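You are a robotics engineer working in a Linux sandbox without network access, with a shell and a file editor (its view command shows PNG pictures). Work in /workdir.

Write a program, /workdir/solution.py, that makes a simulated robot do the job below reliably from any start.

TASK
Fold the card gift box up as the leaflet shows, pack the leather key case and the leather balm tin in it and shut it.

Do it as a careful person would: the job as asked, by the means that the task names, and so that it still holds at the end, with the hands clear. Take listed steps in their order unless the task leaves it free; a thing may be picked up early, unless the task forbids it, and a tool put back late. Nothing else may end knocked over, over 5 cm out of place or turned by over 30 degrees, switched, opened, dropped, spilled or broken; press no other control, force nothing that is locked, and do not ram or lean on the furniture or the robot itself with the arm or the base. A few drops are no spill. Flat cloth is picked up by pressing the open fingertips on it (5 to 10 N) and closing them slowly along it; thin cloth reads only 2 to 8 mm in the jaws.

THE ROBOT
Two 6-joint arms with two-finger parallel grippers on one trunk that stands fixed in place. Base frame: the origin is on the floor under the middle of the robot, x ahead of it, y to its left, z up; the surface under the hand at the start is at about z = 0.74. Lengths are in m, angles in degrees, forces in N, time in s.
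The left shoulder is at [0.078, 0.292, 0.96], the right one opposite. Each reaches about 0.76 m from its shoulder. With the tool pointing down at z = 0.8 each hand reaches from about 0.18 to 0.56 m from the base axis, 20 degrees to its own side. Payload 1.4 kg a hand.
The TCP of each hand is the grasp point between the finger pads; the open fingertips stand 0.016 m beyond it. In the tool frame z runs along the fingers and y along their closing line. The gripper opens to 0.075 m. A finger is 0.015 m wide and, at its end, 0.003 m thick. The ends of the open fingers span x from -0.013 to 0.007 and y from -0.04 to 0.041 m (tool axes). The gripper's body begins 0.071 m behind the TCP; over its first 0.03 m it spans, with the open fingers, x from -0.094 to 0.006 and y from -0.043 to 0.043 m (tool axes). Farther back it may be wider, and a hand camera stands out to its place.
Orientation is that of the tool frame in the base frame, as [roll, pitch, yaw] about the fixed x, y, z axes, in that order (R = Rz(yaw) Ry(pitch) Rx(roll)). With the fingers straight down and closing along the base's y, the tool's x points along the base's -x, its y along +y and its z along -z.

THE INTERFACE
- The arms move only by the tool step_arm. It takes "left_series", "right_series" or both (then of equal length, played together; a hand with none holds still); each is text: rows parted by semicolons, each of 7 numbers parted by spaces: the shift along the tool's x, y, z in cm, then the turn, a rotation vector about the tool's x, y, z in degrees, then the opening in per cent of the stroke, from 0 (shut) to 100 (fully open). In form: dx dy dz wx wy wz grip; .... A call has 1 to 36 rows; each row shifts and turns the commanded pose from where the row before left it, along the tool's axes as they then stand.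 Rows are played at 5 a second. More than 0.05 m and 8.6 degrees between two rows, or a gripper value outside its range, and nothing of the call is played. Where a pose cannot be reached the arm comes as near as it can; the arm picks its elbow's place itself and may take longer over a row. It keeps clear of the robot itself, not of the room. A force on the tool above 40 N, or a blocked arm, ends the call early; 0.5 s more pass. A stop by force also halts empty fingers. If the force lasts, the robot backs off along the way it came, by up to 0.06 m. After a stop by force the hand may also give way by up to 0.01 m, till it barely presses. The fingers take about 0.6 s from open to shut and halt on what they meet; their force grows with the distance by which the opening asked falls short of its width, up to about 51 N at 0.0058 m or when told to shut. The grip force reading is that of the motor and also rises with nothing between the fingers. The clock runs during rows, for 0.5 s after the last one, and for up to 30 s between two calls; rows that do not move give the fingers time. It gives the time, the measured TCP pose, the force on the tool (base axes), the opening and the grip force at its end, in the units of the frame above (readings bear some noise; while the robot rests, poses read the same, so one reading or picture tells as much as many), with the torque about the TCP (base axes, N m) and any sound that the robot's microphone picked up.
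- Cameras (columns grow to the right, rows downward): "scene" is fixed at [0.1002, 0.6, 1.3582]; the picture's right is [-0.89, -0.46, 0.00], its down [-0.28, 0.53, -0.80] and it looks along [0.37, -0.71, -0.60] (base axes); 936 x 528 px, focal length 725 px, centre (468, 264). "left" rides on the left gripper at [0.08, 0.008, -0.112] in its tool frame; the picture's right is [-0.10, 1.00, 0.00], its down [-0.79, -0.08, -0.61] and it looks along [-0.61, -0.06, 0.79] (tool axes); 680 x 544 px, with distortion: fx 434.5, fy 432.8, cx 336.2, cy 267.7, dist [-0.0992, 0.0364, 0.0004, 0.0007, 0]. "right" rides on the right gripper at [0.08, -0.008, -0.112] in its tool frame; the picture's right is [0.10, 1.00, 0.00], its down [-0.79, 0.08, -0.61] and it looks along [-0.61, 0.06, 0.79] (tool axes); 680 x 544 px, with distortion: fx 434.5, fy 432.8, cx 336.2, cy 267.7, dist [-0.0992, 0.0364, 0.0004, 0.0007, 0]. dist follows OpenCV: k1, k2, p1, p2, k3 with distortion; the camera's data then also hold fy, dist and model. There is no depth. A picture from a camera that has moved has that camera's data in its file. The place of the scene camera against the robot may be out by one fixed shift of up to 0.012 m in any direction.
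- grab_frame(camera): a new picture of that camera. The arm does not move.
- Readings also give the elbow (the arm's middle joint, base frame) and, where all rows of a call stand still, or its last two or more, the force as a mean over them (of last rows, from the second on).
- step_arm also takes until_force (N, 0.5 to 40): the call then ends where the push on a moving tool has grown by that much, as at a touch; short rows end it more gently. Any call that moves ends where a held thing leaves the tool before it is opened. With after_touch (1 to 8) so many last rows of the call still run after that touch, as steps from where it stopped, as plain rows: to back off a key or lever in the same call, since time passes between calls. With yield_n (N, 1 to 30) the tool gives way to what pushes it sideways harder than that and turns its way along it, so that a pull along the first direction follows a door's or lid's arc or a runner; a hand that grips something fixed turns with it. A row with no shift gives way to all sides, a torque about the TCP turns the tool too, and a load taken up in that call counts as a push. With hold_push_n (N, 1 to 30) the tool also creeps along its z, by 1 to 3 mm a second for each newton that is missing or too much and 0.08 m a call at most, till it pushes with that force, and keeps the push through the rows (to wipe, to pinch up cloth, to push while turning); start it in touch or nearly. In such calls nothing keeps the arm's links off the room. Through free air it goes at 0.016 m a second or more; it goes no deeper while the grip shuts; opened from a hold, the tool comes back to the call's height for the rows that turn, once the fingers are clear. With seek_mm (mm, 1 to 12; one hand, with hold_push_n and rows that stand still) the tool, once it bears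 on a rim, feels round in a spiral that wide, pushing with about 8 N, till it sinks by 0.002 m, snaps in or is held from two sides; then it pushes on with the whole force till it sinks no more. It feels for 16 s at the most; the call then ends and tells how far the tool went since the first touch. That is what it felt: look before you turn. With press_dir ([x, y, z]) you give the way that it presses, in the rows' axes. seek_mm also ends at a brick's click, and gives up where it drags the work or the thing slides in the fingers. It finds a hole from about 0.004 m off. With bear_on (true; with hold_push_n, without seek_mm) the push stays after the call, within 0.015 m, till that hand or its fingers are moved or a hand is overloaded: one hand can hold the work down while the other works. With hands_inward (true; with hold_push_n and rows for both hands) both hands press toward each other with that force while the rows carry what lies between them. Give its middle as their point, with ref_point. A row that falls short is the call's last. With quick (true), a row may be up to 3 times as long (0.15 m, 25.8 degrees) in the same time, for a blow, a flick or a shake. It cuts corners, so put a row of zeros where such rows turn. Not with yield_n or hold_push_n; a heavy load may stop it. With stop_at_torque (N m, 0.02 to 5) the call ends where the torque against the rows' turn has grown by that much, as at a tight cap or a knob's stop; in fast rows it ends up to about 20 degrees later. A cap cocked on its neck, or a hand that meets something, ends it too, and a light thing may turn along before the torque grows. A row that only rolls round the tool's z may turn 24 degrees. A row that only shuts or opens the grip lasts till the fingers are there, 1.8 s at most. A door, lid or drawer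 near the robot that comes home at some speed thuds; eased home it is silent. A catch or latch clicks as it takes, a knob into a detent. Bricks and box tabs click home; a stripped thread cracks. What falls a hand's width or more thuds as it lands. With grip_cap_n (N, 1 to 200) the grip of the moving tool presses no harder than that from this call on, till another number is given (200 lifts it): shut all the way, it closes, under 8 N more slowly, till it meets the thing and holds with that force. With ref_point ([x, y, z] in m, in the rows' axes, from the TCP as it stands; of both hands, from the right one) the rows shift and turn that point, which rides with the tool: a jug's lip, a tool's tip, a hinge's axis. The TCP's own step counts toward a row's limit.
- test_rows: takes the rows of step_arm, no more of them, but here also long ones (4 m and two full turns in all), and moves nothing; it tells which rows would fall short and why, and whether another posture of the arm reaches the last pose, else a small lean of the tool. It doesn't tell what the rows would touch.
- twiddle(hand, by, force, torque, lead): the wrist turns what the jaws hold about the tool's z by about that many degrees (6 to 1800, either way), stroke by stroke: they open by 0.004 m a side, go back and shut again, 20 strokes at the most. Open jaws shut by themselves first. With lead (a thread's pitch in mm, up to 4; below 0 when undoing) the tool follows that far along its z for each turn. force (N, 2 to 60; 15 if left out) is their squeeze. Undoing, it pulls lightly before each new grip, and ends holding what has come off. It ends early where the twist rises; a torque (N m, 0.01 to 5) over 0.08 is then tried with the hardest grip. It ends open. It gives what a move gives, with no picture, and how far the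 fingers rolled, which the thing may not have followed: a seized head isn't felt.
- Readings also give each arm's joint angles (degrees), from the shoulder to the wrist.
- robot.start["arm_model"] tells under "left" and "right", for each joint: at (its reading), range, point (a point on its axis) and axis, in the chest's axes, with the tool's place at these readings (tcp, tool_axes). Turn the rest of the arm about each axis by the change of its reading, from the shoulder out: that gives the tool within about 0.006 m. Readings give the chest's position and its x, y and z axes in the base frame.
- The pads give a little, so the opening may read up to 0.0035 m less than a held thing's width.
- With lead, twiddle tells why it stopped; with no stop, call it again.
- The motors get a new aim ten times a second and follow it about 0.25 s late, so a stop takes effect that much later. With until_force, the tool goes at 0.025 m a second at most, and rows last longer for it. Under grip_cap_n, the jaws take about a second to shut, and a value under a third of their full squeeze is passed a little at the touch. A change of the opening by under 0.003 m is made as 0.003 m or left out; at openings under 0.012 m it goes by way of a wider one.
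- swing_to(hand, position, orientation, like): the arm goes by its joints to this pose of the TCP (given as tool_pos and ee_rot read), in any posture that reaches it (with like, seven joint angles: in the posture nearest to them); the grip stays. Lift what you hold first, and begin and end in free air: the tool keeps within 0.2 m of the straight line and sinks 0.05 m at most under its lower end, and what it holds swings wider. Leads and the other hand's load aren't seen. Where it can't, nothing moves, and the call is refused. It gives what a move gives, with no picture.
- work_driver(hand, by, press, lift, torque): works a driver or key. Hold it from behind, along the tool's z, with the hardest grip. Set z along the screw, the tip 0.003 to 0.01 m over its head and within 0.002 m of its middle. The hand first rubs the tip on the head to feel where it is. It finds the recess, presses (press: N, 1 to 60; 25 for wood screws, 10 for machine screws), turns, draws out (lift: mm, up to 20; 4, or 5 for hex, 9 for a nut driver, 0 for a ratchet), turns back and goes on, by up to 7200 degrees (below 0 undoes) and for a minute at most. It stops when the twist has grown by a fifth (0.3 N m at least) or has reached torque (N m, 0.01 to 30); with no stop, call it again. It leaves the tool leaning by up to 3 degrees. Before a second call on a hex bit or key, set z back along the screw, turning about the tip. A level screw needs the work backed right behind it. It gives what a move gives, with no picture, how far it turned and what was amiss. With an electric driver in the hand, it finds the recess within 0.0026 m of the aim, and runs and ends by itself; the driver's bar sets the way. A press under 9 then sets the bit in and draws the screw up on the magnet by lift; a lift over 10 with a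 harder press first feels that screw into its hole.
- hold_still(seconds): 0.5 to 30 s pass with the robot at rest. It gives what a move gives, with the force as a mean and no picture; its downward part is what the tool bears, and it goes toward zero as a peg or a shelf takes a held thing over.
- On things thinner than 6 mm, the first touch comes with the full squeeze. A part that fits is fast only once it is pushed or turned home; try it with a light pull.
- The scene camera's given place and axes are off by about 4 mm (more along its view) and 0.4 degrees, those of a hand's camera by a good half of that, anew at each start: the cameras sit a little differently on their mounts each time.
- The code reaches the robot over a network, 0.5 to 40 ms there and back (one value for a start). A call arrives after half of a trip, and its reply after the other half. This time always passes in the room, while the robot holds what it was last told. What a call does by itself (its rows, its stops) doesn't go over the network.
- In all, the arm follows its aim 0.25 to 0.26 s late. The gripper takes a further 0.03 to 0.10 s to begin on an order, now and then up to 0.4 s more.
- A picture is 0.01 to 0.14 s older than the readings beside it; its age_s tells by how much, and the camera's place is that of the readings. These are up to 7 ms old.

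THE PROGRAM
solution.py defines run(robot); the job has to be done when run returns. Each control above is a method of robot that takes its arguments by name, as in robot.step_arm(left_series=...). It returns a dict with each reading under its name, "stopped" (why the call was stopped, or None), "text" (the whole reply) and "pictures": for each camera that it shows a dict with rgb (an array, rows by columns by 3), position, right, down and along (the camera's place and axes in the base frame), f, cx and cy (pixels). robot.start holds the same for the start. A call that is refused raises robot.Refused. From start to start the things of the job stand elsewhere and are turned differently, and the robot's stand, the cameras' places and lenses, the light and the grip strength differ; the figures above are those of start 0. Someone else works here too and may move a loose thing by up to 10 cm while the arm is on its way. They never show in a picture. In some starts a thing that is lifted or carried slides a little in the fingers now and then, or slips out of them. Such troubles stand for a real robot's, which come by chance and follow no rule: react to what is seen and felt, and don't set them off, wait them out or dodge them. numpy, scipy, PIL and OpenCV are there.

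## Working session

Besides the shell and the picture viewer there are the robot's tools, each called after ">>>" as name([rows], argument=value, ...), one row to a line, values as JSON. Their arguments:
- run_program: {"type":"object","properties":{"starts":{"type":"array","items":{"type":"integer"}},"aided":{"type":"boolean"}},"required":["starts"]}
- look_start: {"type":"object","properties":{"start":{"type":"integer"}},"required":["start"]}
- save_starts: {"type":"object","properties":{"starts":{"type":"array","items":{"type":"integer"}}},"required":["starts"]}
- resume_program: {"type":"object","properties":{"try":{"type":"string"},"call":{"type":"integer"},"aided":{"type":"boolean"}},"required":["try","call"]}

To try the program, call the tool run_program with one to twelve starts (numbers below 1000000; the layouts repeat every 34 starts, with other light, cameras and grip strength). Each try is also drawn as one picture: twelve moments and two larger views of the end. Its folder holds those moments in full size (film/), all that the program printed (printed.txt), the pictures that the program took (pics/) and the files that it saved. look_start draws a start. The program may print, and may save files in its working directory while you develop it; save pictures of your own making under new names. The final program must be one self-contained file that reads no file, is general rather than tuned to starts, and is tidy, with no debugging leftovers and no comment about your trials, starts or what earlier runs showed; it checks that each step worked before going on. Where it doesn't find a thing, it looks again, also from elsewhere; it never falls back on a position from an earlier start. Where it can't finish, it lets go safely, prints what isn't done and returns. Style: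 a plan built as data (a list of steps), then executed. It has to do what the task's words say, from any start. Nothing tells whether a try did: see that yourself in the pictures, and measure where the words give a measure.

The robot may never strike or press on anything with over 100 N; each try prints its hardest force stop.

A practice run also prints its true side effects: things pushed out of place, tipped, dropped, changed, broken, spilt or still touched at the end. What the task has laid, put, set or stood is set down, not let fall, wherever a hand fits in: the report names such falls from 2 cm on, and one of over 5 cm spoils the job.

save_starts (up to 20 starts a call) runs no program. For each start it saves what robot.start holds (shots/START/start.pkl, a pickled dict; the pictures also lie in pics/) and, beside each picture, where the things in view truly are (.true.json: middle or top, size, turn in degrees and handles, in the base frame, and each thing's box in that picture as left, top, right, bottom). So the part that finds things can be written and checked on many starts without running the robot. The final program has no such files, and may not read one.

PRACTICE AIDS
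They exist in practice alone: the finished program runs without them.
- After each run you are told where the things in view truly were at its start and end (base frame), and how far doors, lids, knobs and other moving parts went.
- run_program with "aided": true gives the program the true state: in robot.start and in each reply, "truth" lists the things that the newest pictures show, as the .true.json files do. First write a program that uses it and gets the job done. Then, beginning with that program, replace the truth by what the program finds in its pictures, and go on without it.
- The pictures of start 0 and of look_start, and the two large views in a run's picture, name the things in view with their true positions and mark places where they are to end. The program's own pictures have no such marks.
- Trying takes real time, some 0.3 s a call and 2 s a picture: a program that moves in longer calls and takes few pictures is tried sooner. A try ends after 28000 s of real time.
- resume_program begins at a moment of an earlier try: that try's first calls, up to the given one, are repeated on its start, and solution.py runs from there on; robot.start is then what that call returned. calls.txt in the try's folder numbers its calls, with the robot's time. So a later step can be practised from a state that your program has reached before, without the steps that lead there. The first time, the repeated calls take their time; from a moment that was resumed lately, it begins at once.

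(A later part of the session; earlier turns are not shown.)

```bash
cd /workdir; sed -n 280,450p src/h_job.py
```

```text
        """One hand pins the blank at one of the spots while the other turns two ears in."""
        def poses(name, how):
            return [by_top_edge(self.box, name, how, *at) for at in ((-10, CLEAR), (50, 0), (92, CLEAR), (peak, 0))]

        arm = self.rig.arms[side]
        self.bring(lie)
        self.inspect(arm, SIDES + ears * (self.attempt > 0), doubt=5)
        grips = {name: self.choose(arm, ways_across((0, 10, -10, 20, -20, 30)), lambda how: poses(name, how))
                 for name in ears if self.box.angles[name] < 78}
        holder = self.other(arm)
        self.pin(holder, [stance for spot in spots for stance in self.stances(holder, spot)],
                 [arm.aim.pose] + [T for name, how in grips.items() for T in poses(name, how)], 16)
        for name, how in grips.items():
            self.turn_ear(arm, name, how, peak)
        self.unpin(holder)
        self.inspect(arm, ears)
        require(min(self.box.angles[name] for name in ears) > 75, 'an ear has sprung back')

    # ------------------------------------------------------------ the front wall

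    def raise_front(self, lie):
        """One hand lifts the box so that the other gets under the front wall, then holds it down while that is raised."""
        arm, holder = self.left, self.right
        if self.box.angles['front'] > 28:
            return
        self.bring(lie, 70)
        self.inspect(holder)
        goal = self.lying(lie)
        how = self.choose(arm, ways_across((0, 10, 20, -10), (50, 25, 0)),
                          lambda how: [rolling(goal, how, front, 0)[0] for front in (0, 40, 75)])
        holds = [held for held in ways_across((0, 12, -12, 24), (0, 15, 30)) if fits_in('side-', held)]
        held = self.choose(holder, holds, lambda held: [
            pose(lift * Z) @ by_wall(box, 'side-', held) for box in (self.box, goal) for lift in (0, 50)],
            [rolling(goal, how, 75, 10)[0]])
        self.take_wall(holder, 'side-', held)
        self.carry_box(holder, self.path_to(lie))
        under, outward = rolling(self.box, how, 0, 0)[0], -self.box.place[:3, 1]
        self.rig.play(Way(holder).by(50 * Z, push=0 * Z, step=15), self.travel(arm, pose(25 * outward + 8 * Z) @ under, 0),
                      carrying=True)
        self.rig.settle(arm)
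        self.rig.play(Way(arm).to(pose(20 * outward) @ under, push=-1 * Z, rows=2).to(under, step=8).wait(1))
        self.rig.play(Way(holder).by(-50 * Z, step=12).to(push=-14 * Z, rows=3).wait(1))
        way = Way(arm)
        for front in steps(8, 75, 4.5):
            way.add(*rolling(self.box, how, front, 10))
        self.rig.play(way.wait(1))
        self.rig.rest(3)
        way = Way(arm)
        for front in steps(75, 40, 8):
            way.add(rolling(self.box, how, front, 0, (75 - front) / 2)[0], push=0 * Z)
        self.rig.play(way.to(way.last.pose @ shift(z=-70)))
        self.let_go(holder)
        self.box = self.box.bent({'front': 39})
        self.inspect(arm, ['front'])
        require(self.box.angles['front'] > 25, 'the front wall has not come up')

    def roll_over(self, arm, how):
        """Pushes the front wall upright, rolls its upper part inward and shuts the fingers on both."""
        front, over = self.box.angles['front'], min(self.box.angles['top'] + self.box.angles['inner'], 95)
        frame, (T, gap, _) = self.box.crease('front'), rolling(self.box, how, front, over, 18)
        way = self.travel(arm, T @ shift(z=-70), gap).to(T, step=20).to(rolling(self.box, how, front, over)[0], step=8)
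        for angle in steps(front, 90, 7):
            way.add(*rolling(self.box, how, angle, max(over, 5)))
        self.rig.play(way.wait(1))
        for start, end in ((max(over, 5), 100), (100, 125), (125, 150)):
            way = Way(arm)
            for angle in steps(start, end, 5):
                way.add(*rolling(self.box, how, 90, angle))
            self.box = self.box.bent({'front': 52, 'top': 0.3 * end, 'inner': 0.25 * end})
            self.rig.play(way.wait(1))
        require(arm.lack < 22, 'the fingers do not get down beside the wall')
        way = Way(arm).to(at_crease(frame, how, 0, -16, 5), 36, -1 * Z, rows=3).wait(3)
        for gap in (30, 24, 18, 12):
            way.to(at_crease(frame, how, 0, 2 - gap / 2, 5), gap, rows=2).wait(2)
        self.box = self.box.bent({'top': 45, 'inner': 65})
        self.rig.play(way)

    def draw_down(self, arm, how):
        """Pinches the double wall and strokes down it, which draws the tabs into their slots."""
        frame = self.box.crease('front')
        for stroke in range(3):
            if stroke:
                self.rig.play(Way(arm).to(push=0 * Z, rows=3).to(at_crease(frame, how, 0, -3.5, 25), 14, rows=3).wait(2))
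            self.rig.play(Way(arm).wait(6, 0), grip_cap_n=28)
            require(6 < arm.gap < 13, 'the inner wall is not between the fingers')
            way = Way(arm).to(at_crease(frame, how, 0, -2.5, 6), push=-14 * Z, rows=3)
            self.rig.play(way.to(push=-30 * Z, rows=10).wait(6))
            self.rig.play(Way(arm).to(push=-12 * Z, rows=3).wait(4, 14))
            if 'click' in self.rig.heard:
                break
        self.rig.play(Way(arm).to(push=0 * Z, rows=3).wait(6, 0))
        self.rig.play(Way(arm).wait(4, 30).by(75 * Z), grip_cap_n=SQUEEZE)

    def roll_front(self):
        """One hand pins the base while the other rolls the front wall over the ears, till its tabs hold it."""
        arm, holder = self.left, self.right
        if self.attempt:
            self.inspect(arm, FRONT, alike=[ROLLED_IN])
        else:
            self.rig.heard = ''
        if self.box.angles['front'] < 75:
            how = self.choose(arm, ways_across((10, 0, 20, -10)), lambda how: [
                rolling(self.box, how, *angles)[0] for angles in ((40, 0), (90, 0), (90, 60), (90, 120), (90, 150))])
            self.rig.play(self.travel(arm, pose(-90 * self.box.place[:3, 1]) @ rolling(self.box, how, 90, 0)[0]))
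            self.pin(holder, [((0, 49), yaw_of(self.box.place) + 90 + by, dip) for dip in (42, 38, 45) for by in (0, 8, -8)],
                     [rolling(self.box, how, 90, 150)[0]], 26)
            self.roll_over(arm, how)
            self.draw_down(arm, how)
            self.unpin(holder)
            self.inspect(arm, ['front'], alike=[ROLLED_IN])
        require(self.box.angles['front'] > 75, 'the front wall has sprung open')
        self.box = self.box.bent(ROLLED_IN)

    def lock_front(self):
        """Presses the front wall's tabs home."""
        arm, frame = self.left, self.box.crease('front')
        for along in (0, 45, -45):
            how = self.choose(arm, ways_across((0, 10, 20), [along]), lambda how: [at_crease(frame, how, 0, -4.5, 54)])
            T = at_crease(frame, how, 0, -4.5, 54)
            self.rig.play(self.travel(arm, pose(12 * Z) @ T, 0).wait(2))
            self.rig.settle(arm)
            self.rig.play(Way(arm).to(T, rows=3).to(push=-28 * Z, rows=10).wait(3).to(push=0 * Z, rows=4).by(40 * Z))
            if self.rig.heard.count('click') >= 2:
                return
        raise Failure('the tabs have not clicked home')

    # ------------------------------------------------------------ the back wall

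    def raise_back(self, lie, then):
        """One hand rocks the box forward, the other backs the wall while the box comes down again."""
        def rocked(share, back=None):
            tilt = turn(X, 50 * (1 - share), np.array([0, -68, -CARD / 2]))
            return level.at(level.place @ tilt).bent({'back': 92 * share if back is None else back})

        holder, arm = self.left, self.right
        if self.box.angles['back'] > 33:
            return
        self.inspect(holder)
        level = self.lying(lie)
        how = self.choose(arm, ways_across((0, 10, -10, 20, -20)), lambda how: [
            behind_wall(box, how) @ shift(z=-back) for box, back in (
                (rocked(0), 190), (rocked(0), 0), (rocked(1), 0), (rocked(1, 53), 0), (rocked(1, 53), 160))])
        self.box = self.box.bent({'back': BACK_RESTS})
        tipped = self.lying(then)
        holds = [held for held in ways_across((0, 12, -12, 24), (0, 30, -30)) if fits_in('front', held)]
        held = self.choose(holder, holds, lambda held: [
            by_wall(box, 'front', held) @ shift(z=-back)
            for box, back in ((self.box, CLEAR), (level, 0), (rocked(0), 0), (tipped, 0), (tipped, CLEAR))])
        self.box = self.box.bent({'back': level.angles['back']})
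        self.take_wall(holder, 'front', held)
        self.carry_box(holder, self.path_to(lie))
        way, behind = Way(holder), behind_wall(rocked(0), how, 12)
        for share in steps(1, 0, 0.1):
            way.add(by_wall(rocked(share, 0), 'front', held), push=-2 * Z)
        self.rig.play(way, self.travel(arm, behind @ shift(z=-190), 0), carrying=True)
        self.rig.play(Way(arm).to(behind))
        self.rig.settle(holder, arm, within=2)
        holding, pushing = Way(holder), Way(arm)
        for share in steps(0, 1, 0.045):
            box = rocked(share)
            push = 6 * share * box.panels()['back'][:3, 2]
            holding.add(by_wall(box, 'front', held), push=-push - (2 + 6 * share) * Z)
            pushing.add(behind_wall(box, how), push=push)
        self.rig.play(holding.wait(1), pushing.wait(1))
        self.rig.rest(5)
        way = Way(arm)
        for back in steps(90, 53, 7):
            way.add(behind_wall(rocked(1, back), how, (90 - back) / 4), push=0 * Z)
        self.rig.play(way.to(way.last.pose @ shift(z=-160)), Way(holder).to(push=-2 * Z, rows=4))
        self.box = level.bent({'back': BACK_RESTS})
        self.park(arm)
```

```bash
cd /workdir; cat src/f_job.py src/g_meet.py
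```

```text
# ---------------------------------------------------------------- the workplace

PLATE = (np.array([-100, -470, 780]), np.array([130, 470, 880]))      # under the robot's shoulders
PLACE_SPREAD = np.array([15, 15, 3.0])
SIGHT = unit((-0.4, 0, 0.92))           # in the tool's axes, the middle of what the fingers leave free of a picture
OVERVIEWS = [((300, 330, 1000), 190, 8), ((300, 150, 1000), 180, 5), ((390, 130, 990), 100, 10)]
MISFIT = 0.1                            # a box that fits a picture worse than this is not the one it shows
STANDING = ('side+', 'side-', 'back', 'wing+', 'wing-', 'flap')         # panels that nothing holds where they were folded to

Stance = namedtuple('Stance', 'arm q bend')
Sight = namedtuple('Sight', 'stance camera whiten')


def sights_of(views, blank):
    """Where the cameras were against the flat blank, and how surely, in the views that show it well."""
    model_doubt = np.diag([0.5] * 3 + [0.1] * 3)**2
    fits = [(view, fit_box(view, blank, (0.01, 0.01), (15, 5), {}, FAR_SEARCH)) for view in views]
    return [Sight(view.stance, inv(blank.place) @ fit.camera, inv(np.linalg.cholesky(fit.scatter[3:9, 3:9] + model_doubt)))
            for view, fit in fits if fit.share > 0.85]


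def fit_flaws(arms, sights, place):
    """Finds the arms' flaws. Returns the blank's place and how badly the sights agree."""
    def placed(x):
        return place @ shift(x[-3], x[-2]) @ turn(Z, x[-1])

    def misses(x):
        parts = []
        for (arm, q, bend), camera, whiten in sights:
            flaws = x[15 * arms.index(arm):][:15]
            parts.append(whiten @ untwist(inv(placed(x) @ camera) @ arm.pose_at(q, bend, flaws) @ arm.mount(flaws)))
        return np.r_[np.ravel(parts), x / np.r_[np.tile(FLAW_SPREAD, len(arms)), PLACE_SPREAD]]

    x = np.zeros(15 * len(arms) + 3)
    miss = misses(x)
    slopes = np.array([(misses(step) - miss) / 1e-3 for step in np.eye(len(x)) * 1e-3]).T
    for round_ in range(6):
        weight = np.ones(len(miss)) if round_ < 2 else 1 / np.sqrt(1 + (miss / 2.5)**2)
        x = x - np.linalg.lstsq(slopes * weight[:, None], miss * weight, rcond=None)[0]
        miss = misses(x)
    for i, arm in enumerate(arms):
        arm.flaws = x[15 * i:][:15]
        arm.aim = arm.aim._replace(pose=arm.pose_at(arm.goal))
    return placed(x), np.sqrt(np.mean(miss[:-len(x)]**2))


def between_arms(left, right):
    """How much room is left between the arms, with the hands at these poses."""
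    clouds = []
    for side, T in (('left', left), ('right', right)):
        parts = arm_parts(side, T, 20)
        clouds.append([np.vstack(parts[:2]), np.vstack([filled(part) for part in parts[2:6]]),
                       np.vstack([filled(part) for part in parts[6:]])])
    needed = ((20, 28, 40), (28, 40, 45), (40, 45, 45))
    return min(cKDTree(ours).query(theirs)[0].min() - needed[i][k]
               for i, ours in enumerate(clouds[0]) for k, theirs in enumerate(clouds[1]))


def looking(side, point, height, *how):
    """The hand, so high over the table, whose camera has the point well in view."""
    T = hand_pose((0, 0, TABLE + height), *how)
    eye, sight = (T @ lens_mount(side))[:3, 3], T[:3, :3] @ SIGHT
    return shift(*(point - eye - sight * (point[2] - eye[2]) / sight[2])[:2]) @ T


def homeward(arm, point):
    return bearing(*(shoulder(arm.side) - point)[:2])


class Bench:
    """The robot at its table, with what it knows of the things on it."""

    def __init__(self, robot):
        self.rig = Rig(robot)
        self.left, self.right = self.rig.left, self.rig.right
        self.box, self.table, self.things = None, None, {}
        self.attempt = 0

    def other(self, arm):
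        return self.right if arm is self.left else self.left

    def room(self, arm, T, gap=STROKE):
        """How much room, in mm or degrees, a pose leaves to the arm's limits, the robot, the table and the leaflet."""
        q, margin = arm.joints_for(T)
        if margin < 0:
            return margin
        parts = arm_parts(arm.side, T, gap)
        points = np.vstack([filled(part) for part in parts[2:6]] + parts[:2] + parts[7:])
        read = carry(link_poses(arm.side, q)[-1] @ inv(T), points)
        plate = norm(np.maximum(np.maximum(PLATE[0] - read, read - PLATE[1]), 0), axis=1).min() - 34
        off = read - shoulder(arm.side)
        plate = min(plate, np.hypot(norm(off[:, :2], axis=1), np.maximum(off[:, 2] - 40, 0) * 1.5).min() - 85)
        leaflet = to_leaflet(self.table, points).min() - 10 if self.table else np.inf
        return min(2 * margin, plate, leaflet, 2 * (np.vstack(parts[2:])[:, 2].min() - TABLE - 6))

    def roomiest(self, arm, options, poses_for, beside=(), enough=12.0):
        """The first option whose poses leave enough room, else the one that leaves the most; and that room.

        beside lists poses that the other hand takes meanwhile.
        """
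        best, most = None, -np.inf
        for option in options:
            least = np.inf
            for T in poses_for(option):
                least = min(least, self.room(arm, T))
                for U in beside:
                    if least > most:
                        least = min(least, between_arms(*((T, U) if arm is self.left else (U, T))))
                if least <= most:
                    break
            if least > most:
                best, most = option, least
            if most >= enough:
                break
        return best, most

    def choose(self, arm, options, poses_for, beside=(), enough=12.0):
        option, room = self.roomiest(arm, options, poses_for, beside, enough)
        if room < 0:
            raise Failure('the %s hand cannot reach there' % arm.side)
        return option

    def over(self, arm, T, height):
        """The pose lifted to a height above the table, and drawn in or out as far as the reach asks."""
        rise = max(TABLE + height - T[2, 3], 0)
        inward = unit((shoulder(arm.side) - T[:3, 3]) * (1, 1, 0))
        poses = [pose(rise * (Z + share * inward)) @ T for share in (0, 0.15, -0.15, 0.3, -0.3, 0.5)]
        return max(poses, key=lambda U: min(self.room(arm, U), 10))

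    def travel(self, arm, T, gap=None):
        """A way that rises, swings over what stands on the table and comes down on T."""
        way, height = Way(arm), max(100, self.box.top + 35) if self.box else 230
        way.to(self.over(arm, way.last.pose, height), push=0 * Z)
        return way.swing(self.over(arm, T, height), gap).to(T)

    def park(self, *arms):
        homes = {arm: hand_pose((230, 450 * SIGN[arm.side], 950), 180 + 40 * SIGN[arm.side]) for arm in arms}
        ways = [self.travel(arm, T) for arm, T in homes.items() if apart(arm.aim.pose, T)[0] > 30]
        if ways:
            self.rig.play(*ways)
        for arm in arms:
            self.rig.realign(arm)

    def hover(self, arm, point, heading=None, height=135.0):
        """Parks the other hand and brings this one's camera over a point, turned as near to heading as it reaches."""
        heading = homeward(arm, point) if heading is None else heading
        height = max(height, self.box.top + 30)
        options = [(heading + by, dip) for by in (0, 25, -25, 50, -50, 90, -90, 135, -135, 180) for dip in (0, 12, 24, 36)]
        how = self.choose(arm, options, lambda how: [looking(arm.side, point, height, *how)])
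        self.park(self.other(arm))
        self.rig.play(self.travel(arm, looking(arm.side, point, height, *how), STROKE).wait(2), grip_cap_n=SQUEEZE)
        self.rig.realign(arm)

    def view(self, arm):
        view = View(self.rig.picture(arm.side), arm.pose @ arm.mount())
        view.stance = Stance(arm, arm.q, arm.bend)
        own = hand_parts(arm.side, arm.gap)[:3] + [block((9,), (-62, 62), (-105, -80))]
        view.hide([carry(arm.pose, part) for part in own], 12)
        other = self.other(arm)
        view.hide(arm_parts(other.side, other.pose, other.gap), 15)
        return view

    def overview(self):
        """Pictures of the whole table from both hands, from other places at each attempt."""
        arms, views = (self.left, self.right), []
        aside = np.array([(0, 0, 0), (50, 0, -10), (-25, 40, 0), (70, 60, -15)])[self.attempt % 4]
        for tip, heading, dip in OVERVIEWS:
            self.rig.play(*[self.travel(arm, hand_pose((tip + aside) * (1, SIGN[arm.side], 1), heading * SIGN[arm.side], dip),
                                        0).wait(2) for arm in arms])
            views += [self.view(arm) for arm in arms]
        return views

    def survey_poses(self, arm, count=8):
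        """Poses as unlike as can be from which the hand's camera sees the blank."""
        rng, middle, found = np.random.default_rng(1 + self.attempt), carry(self.box.place, (0, 30, 0)), []
        for _ in range(1500):
            how = homeward(arm, middle) + rng.uniform(-110, 110), rng.uniform(-30, 35), rng.uniform(-35, 35)
            if hand_pose((0, 0, 0), *how)[2, :3] @ SIGHT < -0.55:
                T = looking(arm.side, middle + np.r_[rng.uniform(-60, 60, 2), 0], rng.uniform(85, 140), *how)
                if self.room(arm, T) > 25:
                    found.append(T)
            if len(found) == 50:
                break
        if len(found) < count:
            raise Failure('the %s hand cannot look at the blank' % arm.side)
        joints = np.array([arm.joints_for(T)[0] for T in found])
        scaled, picks = joints / joints.std(0), [int(joints[:, 5].argmin())]
        while len(picks) < count:
            picks.append(int(norm(scaled[:, None] - scaled[picks], axis=2).min(1).argmax()))
        return [found[i] for i in sorted(picks, key=lambda i: joints[i, 5])]

    def calibrate(self, sights, overview):
        """Learns from the sights where the hands truly are, and then where the blank, the table and the leaflet lie."""
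        if len(sights) < 2:
            raise Failure('the blank does not show well')
        place, miss = fit_flaws([self.left, self.right], sights, self.box.place)
        for view in overview:
            arm, q, bend = view.stance
            view.camera = arm.pose_at(q, bend) @ arm.mount()
        self.box = Box(place)
        self.table = find_table(overview, self.box)
        if self.table is None:
            raise Failure('the leaflet does not show')
        return miss

    def survey(self):
        """Finds everything on the table, and calibrates the arms by looking at the flat blank from many sides."""
        self.box = None
        overview = self.overview()
        self.box = find_blank(overview)
        if self.box is None:
            raise Failure('the blank does not show')
        sights = sights_of(overview, self.box)
        self.calibrate(sights, overview)
        for arm in (self.right, self.left):
            self.park(self.other(arm))
            views = []
            for T in self.survey_poses(arm):
                self.rig.play((Way(arm).swing(T) if views else self.travel(arm, T, STROKE)).wait(2))
                views.append(self.view(arm))
            more = sights_of(views, self.box)
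            if len(more) < 5:
                raise Failure('the blank does not show well')
            sights += more
            arm.lens = lens_offset(views, arm.side, arm.gap)
        if self.calibrate(sights, overview) > 2.5:
            raise Failure('the views of the blank disagree')
        for name in THINGS:
            score, place = max((find_thing(view, name, self.table) for view in overview), key=lambda match: match[0])
            if score > 0.28:
                self.things[name] = place

    def find(self, name, height=0.0):
        """Looks for a thing from near by: where it was last seen, then all over the table."""
        points = [self.things.pop(name)[:3, 3]] if name in self.things else []
        points += [np.array([self.table.near + x, y, TABLE]) for y in (300, 130, 400, -40) for x in (110, 260)]
        for _ in range(len(points) + 3):
            point = points.pop(0)
            self.hover(self.left, point)
            score, place = find_thing(self.view(self.left), name, self.table, height)
            if score > 0.4 and norm((place[:3, 3] - point)[:2]) < 70:
                self.things[name] = place
                return place
            if score > 0.33 and norm((place[:3, 3] - point)[:2]) > 30:
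                points.insert(0, place[:3, 3])
            else:
                points.append(point)
        raise Failure('the %s does not show' % name)

    def look(self, arm, boxes, spread, creases):
        """Searches a hand's picture about each of the boxes. Takes the best find if it fits, and tells whether."""
        view = self.view(arm)
        silhouette = Silhouette(view, self.table, self.things)
        seen = max((track_box(view, silhouette, box, spread, creases) for box in boxes), key=silhouette.score)
        if silhouette.misfit(seen) > MISFIT / 4:
            more = {name: 12.0 for name in STANDING if seen.angles[name] > 20} | creases
            other = track_box(view, silhouette, seen, (15, 5), more)
            if silhouette.misfit(other) < silhouette.misfit(seen) / 3:
                seen, creases = other, more
        if silhouette.misfit(seen) > MISFIT or silhouette.score(seen) < 500:
            return False
        news = {name: seen.angles[name] - self.box.angles[name] for name in creases}
        self.box = seen.bent({name: self.box.angles[name] + by * ramp(abs(by), 0, 16) for name, by in news.items()})
        return True

    def inspect(self, arm, creases=(), heading=None, doubt=12.0, alike=()):
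        """Measures where the box lies and how far the named creases are bent; alike lists other likely sets of angles."""
        panels = self.box.panels()
        point = np.mean([carry(panels[name], OUTLINES[name].mean(0)) for name in (self.box.resting, *creases)], 0)
        self.hover(arm, point, heading, 155)
        if not self.look(arm, [self.box.bent(angles) for angles in ({}, *alike)], (10, 3), dict.fromkeys(creases, doubt)):
            self.relocate(creases, arm)
            self.hover(arm, carry(self.box.panels()[self.box.resting] @ inv(panels[self.box.resting]), point), heading, 155)
            self.look(arm, [self.box], (10, 3), dict.fromkeys(creases, doubt))

    def relocate(self, creases, first):
        """Looks for the box from high up and from several sides, in case it was moved or has tipped."""
        middle = self.box.corners().mean(0)
        restings = ('base', 'back') if 20 < self.box.angles['back'] < 70 else ('base',)
        for reach in (0, 100, -100):
            for arm in (first, self.other(first)):
                self.hover(arm, middle + reach * SIGN[arm.side] * Y, height=220)
                if self.look(arm, [self.box.at(self.box.place, resting) for resting in restings], (35, 10),
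                             dict.fromkeys(creases, 30.0)):
                    return
        raise Failure('the box does not show as it should')


# ---------------------------------------------------------------- how a hand meets the card

KEPT = 0.595            # a crease keeps this share of the angle at which it is held
BACK_RESTS = 42.0       # the back wall keeps less, under the weight of the lid
AJAR = 145.0            # how far the lid has swung from flat while its flap is bent in
TUCKED = 110.0          # how far the flap is then bent
LID_HINGE = np.array([0, 66.5, 51.5])
SIDES, FRONT = ('side+', 'side-'), ('front', 'top', 'inner')
ROLLED_IN = dict.fromkeys(FRONT + SIDES + ('front ear+', 'front ear-'), 90.0)


def length_of(name):
    """How far a panel stands out from its crease."""
    return ((np.array(PANELS[name].outline) - PANELS[name].hinge) @ PANELS[name].out).max()


def steps(start, end, step):
    return np.linspace(start, end, int(abs(end - start) / step) + 2)[1:]


def ways_across(dips, alongs=(0,)):
    """Ways to set the fingers across a crease: the hand's heading and dip, and the place along the crease."""
    return [(heading, dip, along) for dip in dips for along in alongs for heading in (0, 180)]


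def at_crease(frame, how, roll, out, up):
    """The hand with its fingers across a crease, rolled about it; up counts from the card's top."""
    heading, dip, along = how
    return (frame @ shift(along, out, up + CARD / 2 + 5 * sin(abs(dip))) @ turn(X, roll)
            @ hand_pose((0, 0, 0), heading, dip))


def by_faces(frame, how, angle, grip=25.0):
    """The hand that holds a panel by its faces, with the fingertips at grip from the crease."""
    heading, dip, along = how
    return frame @ turn(X, angle - 90) @ hand_pose((along, 0, grip), heading, dip)


def by_wall(box, name, how):
    """The hand that holds a side or the double front wall from above."""
    if name == 'front':
        return by_faces(box.crease(name) @ shift(y=-3.5), how, 90, 16)
    return by_faces(box.crease(name), how, box.angles[name], 30)


def fits_in(name, how):
    """Whether the inner finger of a hand that holds a wall so stays clear of the panels at the wall's ends."""
    box = Box(np.eye(4), ROLLED_IN)
    x, _, z = carry(inv(box.crease(name)) @ by_wall(box, name, how), filled(FINGER)).T
    return abs(x[z < 58]).max() < (76 if name == 'front' else 54)


def bending(frame, how, angle, peak, grip, length):
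    """Pose, gap and push of the hand that bends a panel over.

    Where the hand cannot lean as far as the peak, the fingers part and the upper one presses on.
    """
    lean = min(angle - 90, 62 if peak < 150 else 50)
    gap = CARD + (length - grip + 5) * sin(angle - 90 - lean)
    T = frame @ turn(X, angle) @ shift(how[2], grip, -CARD / 2) @ turn(X, lean - angle) @ shift(y=-gap / 2)
    push = np.interp(angle - 90 - lean, (0, 12), (5, 12))
    return T @ hand_pose((0, 0, 0), *how[:2]), gap if angle > 91 + lean else 0.0, -push * frame[:3, 2]


def folding(box, name, how, peak):
    """The outermost poses of a hand that folds a flat panel up."""
    frame, length = box.crease(name), length_of(name)
    return [at_crease(frame, how, -2.3, length - 26, 25), bending(frame, how, peak + 2, peak, length - 18, length)[0],
            at_crease(frame, how, 20, 17, 11), by_faces(frame, how, 87, length + 15)]


def by_top_edge(box, name, how, angle, lift=0.0):
    """The hand that holds an upright ear from above."""
    heading, dip = how[:2]
    frame = box.crease(name)
    up = np.sign(frame[2, 0])
    return frame @ turn(X, angle) @ shift(up * (4 + lift), 40) @ turn(Y, 90 * up) @ hand_pose((0, 0, 0), 90 + heading, dip)


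def standing(box, spot, heading, dip, lift=0.0):
    """The hand with its fingertips standing on a spot of the flat card."""
    return hand_pose(carry(box.place, (*spot, CARD / 2 + lift + 5 * sin(abs(dip)))), heading, dip)


def rolling(box, how, front, over, off=0.0):
    """Pose, gap and push of the hand whose upper finger raises the front wall and rolls its upper part over.

    The lower finger then backs the front wall from outside.
    """
    frame = box.crease('front')
    panel = box.bent({'front': front, 'top': over / 2, 'inner': over / 2}).panels()['inner']
    touch = (0, -np.interp(over, (20, 90, 115, 150), (160, 156, 159, 171)),
             -CARD / 2 - off - 18 * sin(max(50 - front - over, 0)))
    _, out, up = carry(inv(frame) @ panel, touch)
    lean = np.interp(front + over, (20, 90, 150, 180, 210, 240), (50, 40, 38, 26, 14, 0))
    out, up = out + np.interp(over, (60, 120), (3, 0)), max(up - CARD / 2, -1)
    if over > 60:
        gap = np.clip((54 * cos(front) + np.interp(over, (60, 80, 105), (20, 16, 2)) - out) / cos(lean), 0, 62)
    else:
        gap = np.interp(up, (20, 70), (0, 60))
    T = at_crease(frame, how, -lean, out + gap / 2 * cos(lean), up - gap / 2 * sin(lean))
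    push = panel[:3, 2] * np.interp(over, (15, 40), (2, 6))
    push = push * (1, 1, 0) * np.interp(over, (70, 100), (1, 0)) + Z * min(push[2], np.interp(over, (90, 120), (9, -2)))
    return T, gap, push


def behind_wall(box, how, off=0.0):
    """The hand whose shut fingers push the back wall from outside, just under the lid."""
    wall = box.panels()['back']
    lean = np.interp(90 - np.degrees(np.arcsin(np.clip(wall[2, 2], -1, 1))), (50, 90), (62, 35))
    return (pose(carry(wall, (how[2], 104, -CARD / 2 - 2.5 - off))) @ turn(Z, yaw_of(box.place)) @ turn(X, -lean)
            @ hand_pose((0, 0, 0), *how[:2]))


def on_lid(box, how, swung, off=0.0):
    """The hand whose shut fingers push the lid from behind, when it has swung so far from flat."""
    lid = box.bent({'back': min(swung, 90), 'lid': max(swung - 90, 0)}).panels()['lid']
    _, out, up = carry(inv(box.crease('back')) @ lid, (0, 192, -CARD - off))
    return at_crease(box.crease('back'), how, -np.interp(swung, (50, 90, 150, 180), (58, 45, 38, 34)), out, up - CARD / 2)


def at_front(box, how, y, z, lean):
    """The hand that leans out over the front wall, its shut fingertips at y and z of the box."""
    return at_crease(box.crease('front'), how, -lean, PANELS['front'].hinge[1] - y, z - CARD / 2)


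def at_flap(box, how, swung, bent, off=0.0):
    """The hand whose shut fingers bear on the flap's edge, the fingertips a little under it."""
    flap = box.bent({'back': 90, 'lid': swung - 90, 'flap': bent}).panels()['flap']
    _, y, z = carry(inv(box.place) @ flap, (0, 283.5, -CARD / 2))
    lean = np.interp(bent, (70, TUCKED), (0, 18))
    return at_front(box, how, y - 4 - off + 11 * sin(lean), z - 11, lean)


def around(place, how, lift=0.0):
    """The hand with its fingers around a thing: how gives its turn against the thing, its dip and its roll."""
    askew, dip, roll = how
    return hand_pose(place[:3, 3] + (5 + 5 * sin(abs(dip)) + 35 * sin(abs(roll)) + lift) * Z, yaw_of(place) + askew, dip, roll)


def lies_between(start, goal):
    """The ways in which the box lies as it slides, turns and tips from one lie to another."""
    middle = (0, 50, 0)
    spin, tilt = wrap(yaw_of(goal.place) - yaw_of(start.place)), goal.tilt - start.tilt
    run = carry(goal.place, middle) - carry(start.place, middle)
    lies = []
    for share in steps(0, 1, 1 / max(norm(run) / 18, abs(spin) / 5, abs(tilt) / 5, 2)):
        place = pose(run * share) @ turn(Z, spin * share, carry(start.place, middle)) @ start.place
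        lies.append(start.at(place @ turn(X, -start.tilt - tilt * share, np.array([0, 66.5, -CARD / 2])), 'base'))
    return lies[:-1] + [goal]


def lies_near(box, goal, slack):
    run, spin = apart(box.place @ shift(y=50), goal.place @ shift(y=50))
    return run < slack and spin < slack / 3 and box.resting == goal.resting
```

```bash
cd /workdir; cat src/a_geo.py src/b_arm.py src/c_box.py
```

```text
"""Folds the card gift box, packs the key case and the balm tin in it and shuts it.

Lengths are in mm, angles in degrees, forces in N. Poses are 4 x 4 matrices; the pose
of a hand is that of the point between its fingertips, with the tool's axes.
"""
import re
from collections import namedtuple

import cv2
import numpy as np
from numpy.linalg import inv, norm
from scipy.spatial import cKDTree

TABLE = 740.0
X, Y, Z = np.eye(3)


class Failure(Exception):
    """A step that could not be done."""


# ---------------------------------------------------------------- geometry

def sin(degrees):
    return np.sin(np.radians(degrees))


def cos(degrees):
    return np.cos(np.radians(degrees))


def bearing(x, y):
    return np.degrees(np.arctan2(y, x))


def wrap(degrees):
    return (degrees + 180) % 360 - 180


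def ramp(values, low, high):
    return np.clip((values - low) / (high - low), 0, 1)


def unit(v):
    v = np.asarray(v, float)
    return v / (norm(v, axis=-1, keepdims=True) + 1e-12)


def pose(point, axes=None):
    T = np.eye(4)
    T[:3, 3] = point
    if axes is not None:
        T[:3, :3] = axes
    return T


def shift(x=0.0, y=0.0, z=0.0):
    return pose((x, y, z))


def twist(v):
    """The pose for a shift and a rotation vector."""
    return pose(v[:3], cv2.Rodrigues(np.radians(np.asarray(v[3:6], float)))[0])


def untwist(T):
    R = T[:3, :3]
    axis = np.array([R[2, 1] - R[1, 2], R[0, 2] - R[2, 0], R[1, 0] - R[0, 1]])
    if np.trace(R) < -0.9:
        return np.r_[T[:3, 3], np.degrees(cv2.Rodrigues(R)[0].ravel())]
    return np.r_[T[:3, 3], unit(axis) * bearing(np.trace(R) - 1, norm(axis))]


def turn(axis, degrees, about=(0, 0, 0)):
    R = cv2.Rodrigues(np.radians(degrees) * np.asarray(axis, float))[0]
    return pose(about - R @ about, R)


def carry(T, points):
    return np.asarray(points, float) @ T[:3, :3].T + T[:3, 3]


def blend(A, B, share):
    step = untwist(inv(A) @ B)
    return A @ twist(step * share)


def apart(A, B):
    step = untwist(inv(A) @ B)
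    return norm(step[:3]), norm(step[3:])


def on_table(x, y, yaw=0.0, height=0.0):
    return shift(x, y, TABLE + height) @ turn(Z, yaw)


def yaw_of(T):
    return bearing(T[0, 0], T[1, 0])


def hand_pose(tip, heading, dip=0.0, roll=0.0):
    """Fingers down at tip, the camera toward heading; dip lowers the camera, roll leans the hand to its own +y."""
    return pose(tip) @ turn(Z, heading) @ turn(X, 180 + roll) @ turn(Y, -dip)


def block(xs, ys, zs):
    return np.array([(x, y, z) for x in xs for y in ys for z in zs], float)


# ---------------------------------------------------------------- the arms

SIGN = {'left': 1.0, 'right': -1.0}
UPPER_ARM, FOREARM, FOREARM_BEND, WRIST = 264.0, 252.2, 13.76, 73.9
TIP_BEYOND_TCP = 15.0
WRIST_IN_HAND = np.array([-43.9, 0.0, -166.4 - TIP_BEYOND_TCP])
LIMITS = np.array([[-148, 173], [-88, 118], [2, 175], [-88, 88], [2, 178], [-118, 118]], float)
STROKE = 75.0
SQUEEZE = 200           # the grip cap that sets no limit
LINK_MASSES = [(1, (0, 0, 132), 1.2), (2, (-50, 0, 120), 1.0), (3, (0, 0, 60), 0.45),
               (4, (0, 0, 20), 0.4), (5, (0, 0, 80), 0.6)]
STIFFNESS = np.array([80, 80, 80, 15, 10, 10.0])            # of the joints' servos, N m / rad
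MOST_GIVE = 21.0                                            # the turn by which the hand may trail its command
LAG = np.array([0.25, 0.5, 0.35, 0.24, 0.26, 0.24])         # by which friction holds a joint back
SAG = np.array([0, 0.048, 0.025, 0.71, 0, 0])               # unread bend under gravity, degrees / N m
SLACK = np.array([-0.14, -0.02, -0.01, -0.025, -0.04, -0.04])
FLAW_SPREAD = np.array([1, 1, 1, 4, 1, 4, .5, .5, .5, .25, .25, .25, 15, 15, 4])

Aim = namedtuple('Aim', 'pose gap push')


def shoulder(side):
    return np.array([60.0, 300.0 * SIGN[side], 960.0])


def link_poses(side, q):
    s = SIGN[side]
    steps = [pose(shoulder(side)) @ turn(Z, -s * q[0]),
             shift(20) @ turn(Y, q[1]),
             shift(z=UPPER_ARM) @ turn(Y, q[2]),
             shift(-FOREARM * sin(FOREARM_BEND), 0, FOREARM * cos(FOREARM_BEND)) @ turn(Y, q[3]),
             shift(z=WRIST) @ turn(X, -s * (q[4] - 90)),
             turn(Z, -s * q[5]),
             pose(-WRIST_IN_HAND)]
    links = steps[:1]
    for step in steps[1:]:
        links.append(links[-1] @ step)
    return links


def solve_joints(side, T):
    """The joint angles for a pose of the hand, and the reach that is left over."""
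    s = SIGN[side]
    w = carry(T, WRIST_IN_HAND) - shoulder(side)
    azimuth = bearing(w[0], w[1])
    R = (turn(Z, -azimuth) @ T)[:3, :3]
    pitch = bearing(R[2, 2], R[0, 2]) % 360
    lean = np.degrees(np.arcsin(np.clip(-R[1, 2], -1, 1)))
    out, up = np.hypot(w[0], w[1]) - 20 - WRIST * sin(pitch), w[2] - WRIST * cos(pitch)
    span = np.hypot(out, up)
    bend = np.degrees(np.arccos(np.clip((span**2 - UPPER_ARM**2 - FOREARM**2) / (2 * UPPER_ARM * FOREARM), -1, 1)))
    lift = bearing(up, out) - bearing(UPPER_ARM + FOREARM * cos(bend), FOREARM * sin(bend))
    elbow = bend + FOREARM_BEND
    q = np.array([-s * azimuth, lift, elbow, pitch - lift - elbow, 90 - s * lean, -s * bearing(R[1, 1], R[1, 0])])
    return q, UPPER_ARM + FOREARM - 4 - span


def sag(side, q):
    links = link_poses(side, q)
    torque = [sum(0.00981 * mass * (carry(links[k], middle) - links[j][:3, 3]) @ links[0][:3, 0]
                  for k, middle, mass in LINK_MASSES if k >= j) for j in range(6)]
    return SAG * torque


def lens_mount(side):
    s = SIGN[side]
    right, along = np.array([-0.0971 * s, 0.9953, 0.0011]), np.array([-0.6099, -0.0594 * s, 0.7902])
    u, _, v = np.linalg.svd(np.array([right, np.cross(along, right), along]).T)
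    return pose([79.0, 7.9 * s, -112.2 - TIP_BEYOND_TCP], u @ v)


def read_pose(reply, side):
    roll, pitch, yaw = reply[side + '_ee_rot']
    return (pose(np.array(reply[side + '_tool_pos']) * 1000) @ turn(Z, yaw) @ turn(Y, pitch) @ turn(X, roll)
            @ shift(z=TIP_BEYOND_TCP))


class Arm:
    """One arm: what it reads, what it was told, and how it differs from its readings.

    flaws holds the offsets of the six joints, the fingertips, the camera's turn and the shoulder.
    """

    def __init__(self, side, reply):
        self.side = side
        self.flaws, self.lens = np.zeros(15), np.zeros(3)
        self.q = solve_joints(side, read_pose(reply, side))[0]
        self.slack, self.trim = np.zeros(6), np.zeros(6)
        self.asked_gap = STROKE
        self.note(reply)
        self.told, self.adrift = self.read, False
        self.stay()

    def note(self, reply):
        self.joints = reply[self.side + '_joint angles']
        self.read = read_pose(reply, self.side)
        q = solve_joints(self.side, self.read)[0]
        self.slack = np.clip(self.slack + (q - self.q) / 0.3, -1, 1)
        self.q = q
        self.force = np.array(reply.get(self.side + '_mean force', reply[self.side + '_ft_force']))
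        self.gap = reply[self.side + '_finger_gap'] * 1000
        self.squeeze = reply[self.side + '_grip_force']

    def stay(self):
        """Takes the place where the arm has stopped for its aim."""
        self.goal, self.lead = self.q, np.zeros(6)
        self.aim = Aim(self.pose_at(self.q), self.asked_gap, np.zeros(6))

    def pose_at(self, q, bend=None, flaws=None):
        flaws = self.flaws if flaws is None else flaws
        bend = sag(self.side, q) if bend is None else bend
        return pose(flaws[12:]) @ link_poses(self.side, q + flaws[:6] + bend)[-1] @ pose(flaws[6:9] + 1.6 * X)

    @property
    def bend(self):
        return sag(self.side, self.q) + SLACK * self.slack

    @property
    def pose(self):
        return self.pose_at(self.q, self.bend)

    @property
    def lack(self):
        return apart(self.pose, self.aim.pose)[0]

    def mount(self, flaws=None):
        flaws = self.flaws if flaws is None else flaws
        return pose(self.lens) @ lens_mount(self.side) @ twist(np.r_[0, 0, 0, flaws[9:12]])

    def joints_for(self, T):
        """The readings at which the hand truly has this pose, and the margin to the arm's limits."""
        q, reach = solve_joints(self.side, pose(-self.flaws[12:]) @ T @ pose(-self.flaws[6:9] - 1.6 * X))
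        q = q - self.flaws[:6] - sag(self.side, q)
        return q, min(reach, (q - LIMITS[:, 0]).min(), (LIMITS[:, 1] - q).min())

    def tell(self, aim):
        """The pose to command, so that the soft joints reach the aim and exert its push."""
        q = self.joints_for(aim.pose)[0]
        self.lead = np.clip(self.lead + (q - self.goal) / 0.1, -1, 1)
        self.trim = self.trim * np.exp(-np.abs(q - self.goal).max() / 25)
        self.goal, self.aim, self.asked_gap = q, aim, aim.gap
        links, s = link_poses(self.side, q), SIGN[self.side]
        axes = [-s * links[0][:3, 2], links[1][:3, 1], links[2][:3, 1], links[3][:3, 1],
                -s * links[4][:3, 0], -s * links[5][:3, 2]]
        torque = np.array([axis @ (np.cross(links[6][:3, 3] - link[:3, 3], aim.push[:3]) + aim.push[3:])
                           for axis, link in zip(axes, links)]) / 1000
        give = np.degrees(torque / STIFFNESS)
        give *= MOST_GIVE / max(np.hypot(give[1:4].sum(), give[4]), MOST_GIVE)
        told = q + LAG * self.lead + self.trim + give
        self.told = link_poses(self.side, np.clip(told, LIMITS[:, 0] + 0.5, LIMITS[:, 1] - 0.5))[-1]
        return self.told


class Way:
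    """The aims that one hand is to go through, one to a row, built leg by leg."""

    def __init__(self, arm):
        self.arm, self.aims, self.last = arm, [], arm.aim

    def add(self, T=None, gap=None, push=None):
        """push is a force in the base frame, with or without a torque (N mm) about the fingertips."""
        push = self.last.push if push is None else np.r_[push, 0, 0, 0][:6]
        self.last = Aim(self.last.pose if T is None else T, self.last.gap if gap is None else gap, push)
        self.aims.append(self.last)
        return self

    def to(self, T=None, gap=None, push=None, step=30.0, swivel=7.0, rows=1):
        """Goes straight to a pose, while the push changes evenly."""
        start, T = self.last, self.last.pose if T is None else T
        push = start.push if push is None else np.r_[push, 0, 0, 0][:6]
        length, angle = apart(start.pose, T)
        rows = int(np.ceil(max(length / step, angle / swivel, rows)))
        for share in np.arange(1, rows + 1) / rows:
            self.add(blend(start.pose, T, share), gap, start.push + (push - start.push) * share)
        return self

    def by(self, offset, **how):
        return self.to(pose(offset) @ self.last.pose, **how)

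    def swing(self, T, gap=None, step=38.0):
        """Goes to a pose by the joints."""
        start, end = self.arm.joints_for(self.last.pose)[0], self.arm.joints_for(T)[0]
        length, angle = apart(self.last.pose, T)
        rows = int(np.ceil(max(np.abs(end - start).max() / 7, length / step, angle / 7.5, 1)))
        for share in np.arange(1, rows) / rows:
            self.add(self.arm.pose_at(start + (end - start) * share), gap, (0, 0, 0))
        return self.add(T, gap, (0, 0, 0))

    def wait(self, rows, gap=None):
        return self.to(gap=gap, rows=rows)


class Rig:
    """The robot with its two arms."""

    def __init__(self, robot):
        self.robot = robot
        self.arms = {side: Arm(side, robot.start) for side in SIGN}
        self.left, self.right = self.arms['left'], self.arms['right']
        self.heard = ''

    def note(self, reply):
        self.heard += reply['text']
        for arm in self.arms.values():
            arm.note(reply)

    def play(self, *ways, carrying=False, **options):
        """Plays the ways together. Unless they are carrying, it goes on where the fingers lose touch with the card."""
        ways = {way.arm.side: way for way in ways}
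        at = {side: arm.told for side, arm in self.arms.items()}
        stops = []
        for i in range(max(len(way.aims) for way in ways.values())):
            for way in ways.values():
                if i < len(way.aims):
                    way.arm.tell(way.aims[i])
            stops.append({side: (arm.told, arm.asked_gap) for side, arm in self.arms.items()})
        moving = list(ways)
        for _ in range(8):
            stopped, done = self.send(at, stops, moving, options)
            for arm in self.arms.values():
                arm.adrift |= bool(stopped)
            if carrying or 'held thing' not in (stopped or ''):
                break
            at, moving = {side: arm.read for side, arm in self.arms.items()}, list(SIGN)
            stops = [stops[done]] * 2 + stops[done:]
        if stopped:
            for arm in self.arms.values():
                arm.told = arm.read
                arm.stay()
            raise Failure('the robot stopped early (%s)' % stopped)

    def send(self, at, stops, sides, options):
        """Sends the rows from one commanded pose through the stops. Returns why and at which stop it ended early."""
        rows, owners = {side: [] for side in sides}, []
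        for i, stop in enumerate(stops):
            legs = {side: [T @ shift(z=-TIP_BEYOND_TCP) for T in (at[side], stop[side][0])] for side in sides}
            parts = int(np.ceil(max(max(length / 47, angle / 8.3, 1e-9)
                                    for length, angle in (apart(*leg) for leg in legs.values()))))
            for side, leg in legs.items():
                poses = [blend(*leg, k / parts) for k in range(parts + 1)]
                for A, B in zip(poses, poses[1:]):
                    row = np.r_[untwist(inv(A) @ B) * [.1, .1, .1, 1, 1, 1], np.clip(stop[side][1] / STROKE * 100, 0, 100)]
                    rows[side].append(' '.join('%.4f' % v for v in row))
            owners += [i] * parts
            at = {side: stop[side][0] for side in sides}
        cuts = np.linspace(0, len(owners), int(np.ceil(len(owners) / 36)) + 1).astype(int)
        for first, last in zip(cuts, cuts[1:]):
            reply = self.robot.step_arm(**{side + '_series': '; '.join(rows[side][first:last]) for side in sides}, **options)
            self.note(reply)
            stopped = reply['stopped'] or ('out of reach' if 'out of reach' in reply['text'] else None)
            if stopped:
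                row = re.search(r'row (\d+)', stopped)
                return stopped, owners[min(first + int(row[1]), last) - 1 if row else last - 1]
        return None, len(stops)

    def settle(self, *arms, within=1.0):
        """In free air: takes up what the hands still lack of their aims."""
        for _ in range(3):
            off = [arm for arm in arms if arm.lack > within]
            if not off:
                break
            for arm in off:
                if arm.lack > 18:
                    raise Failure('something is in the way of the %s hand' % arm.side)
                lack = arm.goal - arm.q
                back = (lack * arm.lead < 0) & (np.abs(lack) > 0.08)
                arm.lead = np.where(back, np.sign(lack), arm.lead)
                arm.trim = arm.trim + np.clip(lack, -1.5, 1.5) * np.where(back, 0.5, 0.9)
            self.play(*[Way(arm).wait(2) for arm in off])

    def realign(self, arm):
        """In free air: sets the commanded pose anew, which since a stop is known only roughly."""
        if arm.adrift:
            T = arm.told @ shift(z=-TIP_BEYOND_TCP)
            orientation = [bearing(T[2, 2], T[2, 1]), bearing(np.hypot(T[0, 0], T[1, 0]), -T[2, 0]), yaw_of(T)]
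            self.note(self.robot.swing_to(hand=arm.side, position=(T[:3, 3] / 1000).tolist(),
                                          orientation=[float(angle) for angle in orientation], like=list(arm.joints)))
            arm.adrift = False

    def rest(self, seconds):
        self.note(self.robot.hold_still(seconds=seconds))

    def picture(self, camera):
        return self.robot.grab_frame(camera=camera)['pictures'][camera]


# ---------------------------------------------------------------- the box

# The box's frame lies in the middle of the base's card, with y toward the lid.
# A panel hangs on its parent by a hinge; out is the way from the hinge over the flat panel.
Panel = namedtuple('Panel', 'parent hinge out outline')
CARD = 3.0
MIDDLES = {'base': 0.0, 'back': 190.0}          # the y of the middle of the box's footing, by the panel that it rests on


def both_halves(half):
    return half + [(-x, y) for x, y in half[::-1]]


PANELS = {
    'base': Panel(None, None, None, both_halves([(86.5, -66.5), (86.5, 66.5)])),
    'front': Panel('base', (0, -66.5), (0, -1), both_halves([(88, -117.5), (88, -66.5)])),
    'top': Panel('front', (0, -117.5), (0, -1), both_halves([(84.3, -124.5), (84.3, -121), (88, -121), (88, -117.5)])),
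    'inner': Panel('top', (0, -124.5), (0, -1), both_halves(
        [(30.5, -175.8), (32, -178.7), (64.5, -178.7), (66, -175.8), (81.2, -175.8), (84.1, -124.5)])),
    'back': Panel('base', (0, 66.5), (0, 1), both_halves([(87, 66.5), (87, 118)])),
    'lid': Panel('back', (0, 118), (0, 1), both_halves([(83, 118), (83, 240.5)])),
    'flap': Panel('lid', (0, 240.5), (0, 1), both_halves([(77.5, 240.5), (65.5, 283.5)])),
}
for _mark, _s in (('+', 1), ('-', -1)):
    for _name, _parent, _hinge, _out, _outline in (
            ('side', 'base', (86.5, 0), (1, 0), [(86.5, -65.5), (138, -65.5), (138, 64), (86.5, 64)]),
            ('front ear', 'side' + _mark, (113, -63.5), (0, -1),
             [(90.4, -125.3), (126, -125.3), (136.2, -106), (136.2, -63.5), (90.4, -63.5)]),
            ('back ear', 'side' + _mark, (113, 63.5), (0, 1),
             [(90.5, 63.5), (136.2, 63.5), (136.2, 102), (126, 121), (90.5, 121)]),
            ('wing', 'lid', (82.5, 195), (1, 0),
             [(82.5, 124), (88, 124.8), (94.2, 127.2), (100.3, 132.1), (107.5, 140.1), (116.5, 153.7),
              (125.4, 170), (125.4, 218), (82.5, 233)])):
        PANELS[_name + _mark] = Panel(_parent, (_hinge[0] * _s, _hinge[1]), (_out[0] * _s, _out[1]),
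                                      [(x * _s, y) for x, y in _outline][::_s])
OUTLINES = {name: np.c_[panel.outline, np.zeros(len(panel.outline))] for name, panel in PANELS.items()}


class Box:
    """Where the box lies, how far each of its creases is bent, and which panel rests on the table."""

    def __init__(self, place, angles=None, resting='base'):
        self.place, self.resting = place, resting
        self.angles = dict.fromkeys(list(PANELS)[1:], 0.0) | (angles or {})

    def at(self, place, resting=None):
        return Box(place, self.angles, resting or self.resting)

    def bent(self, angles):
        return Box(self.place, self.angles | angles, self.resting)

    def panels(self):
        poses = {'base': np.eye(4)}
        for name, angle in self.angles.items():
            parent, hinge, out, _ = PANELS[name]
            poses[name] = poses[parent] @ turn((out[1], -out[0], 0), angle, np.array([*hinge, 0.0]))
        ground = self.place @ inv(poses[self.resting])
        return {name: ground @ T for name, T in poses.items()}

    def outlines(self):
        return [carry(T, OUTLINES[name]) for name, T in self.panels().items()]

    def corners(self):
        return np.vstack(self.outlines())

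    @property
    def middle(self):
        return carry(self.place, (0, MIDDLES[self.resting], 0))

    @property
    def top(self):
        return self.corners()[:, 2].max() - TABLE

    @property
    def tilt(self):
        return self.angles['back'] if self.resting == 'back' else 0.0

    def crease(self, name):
        """A frame on the crease, fixed to the parent: x along it, y out over the flat panel, z up from it."""
        parent, hinge, out, _ = PANELS[name]
        return self.panels()[parent] @ shift(*hinge) @ turn(Z, bearing(*out) - 90)


def box_at(x, y, yaw):
    return on_table(x, y, yaw, CARD / 2)
```

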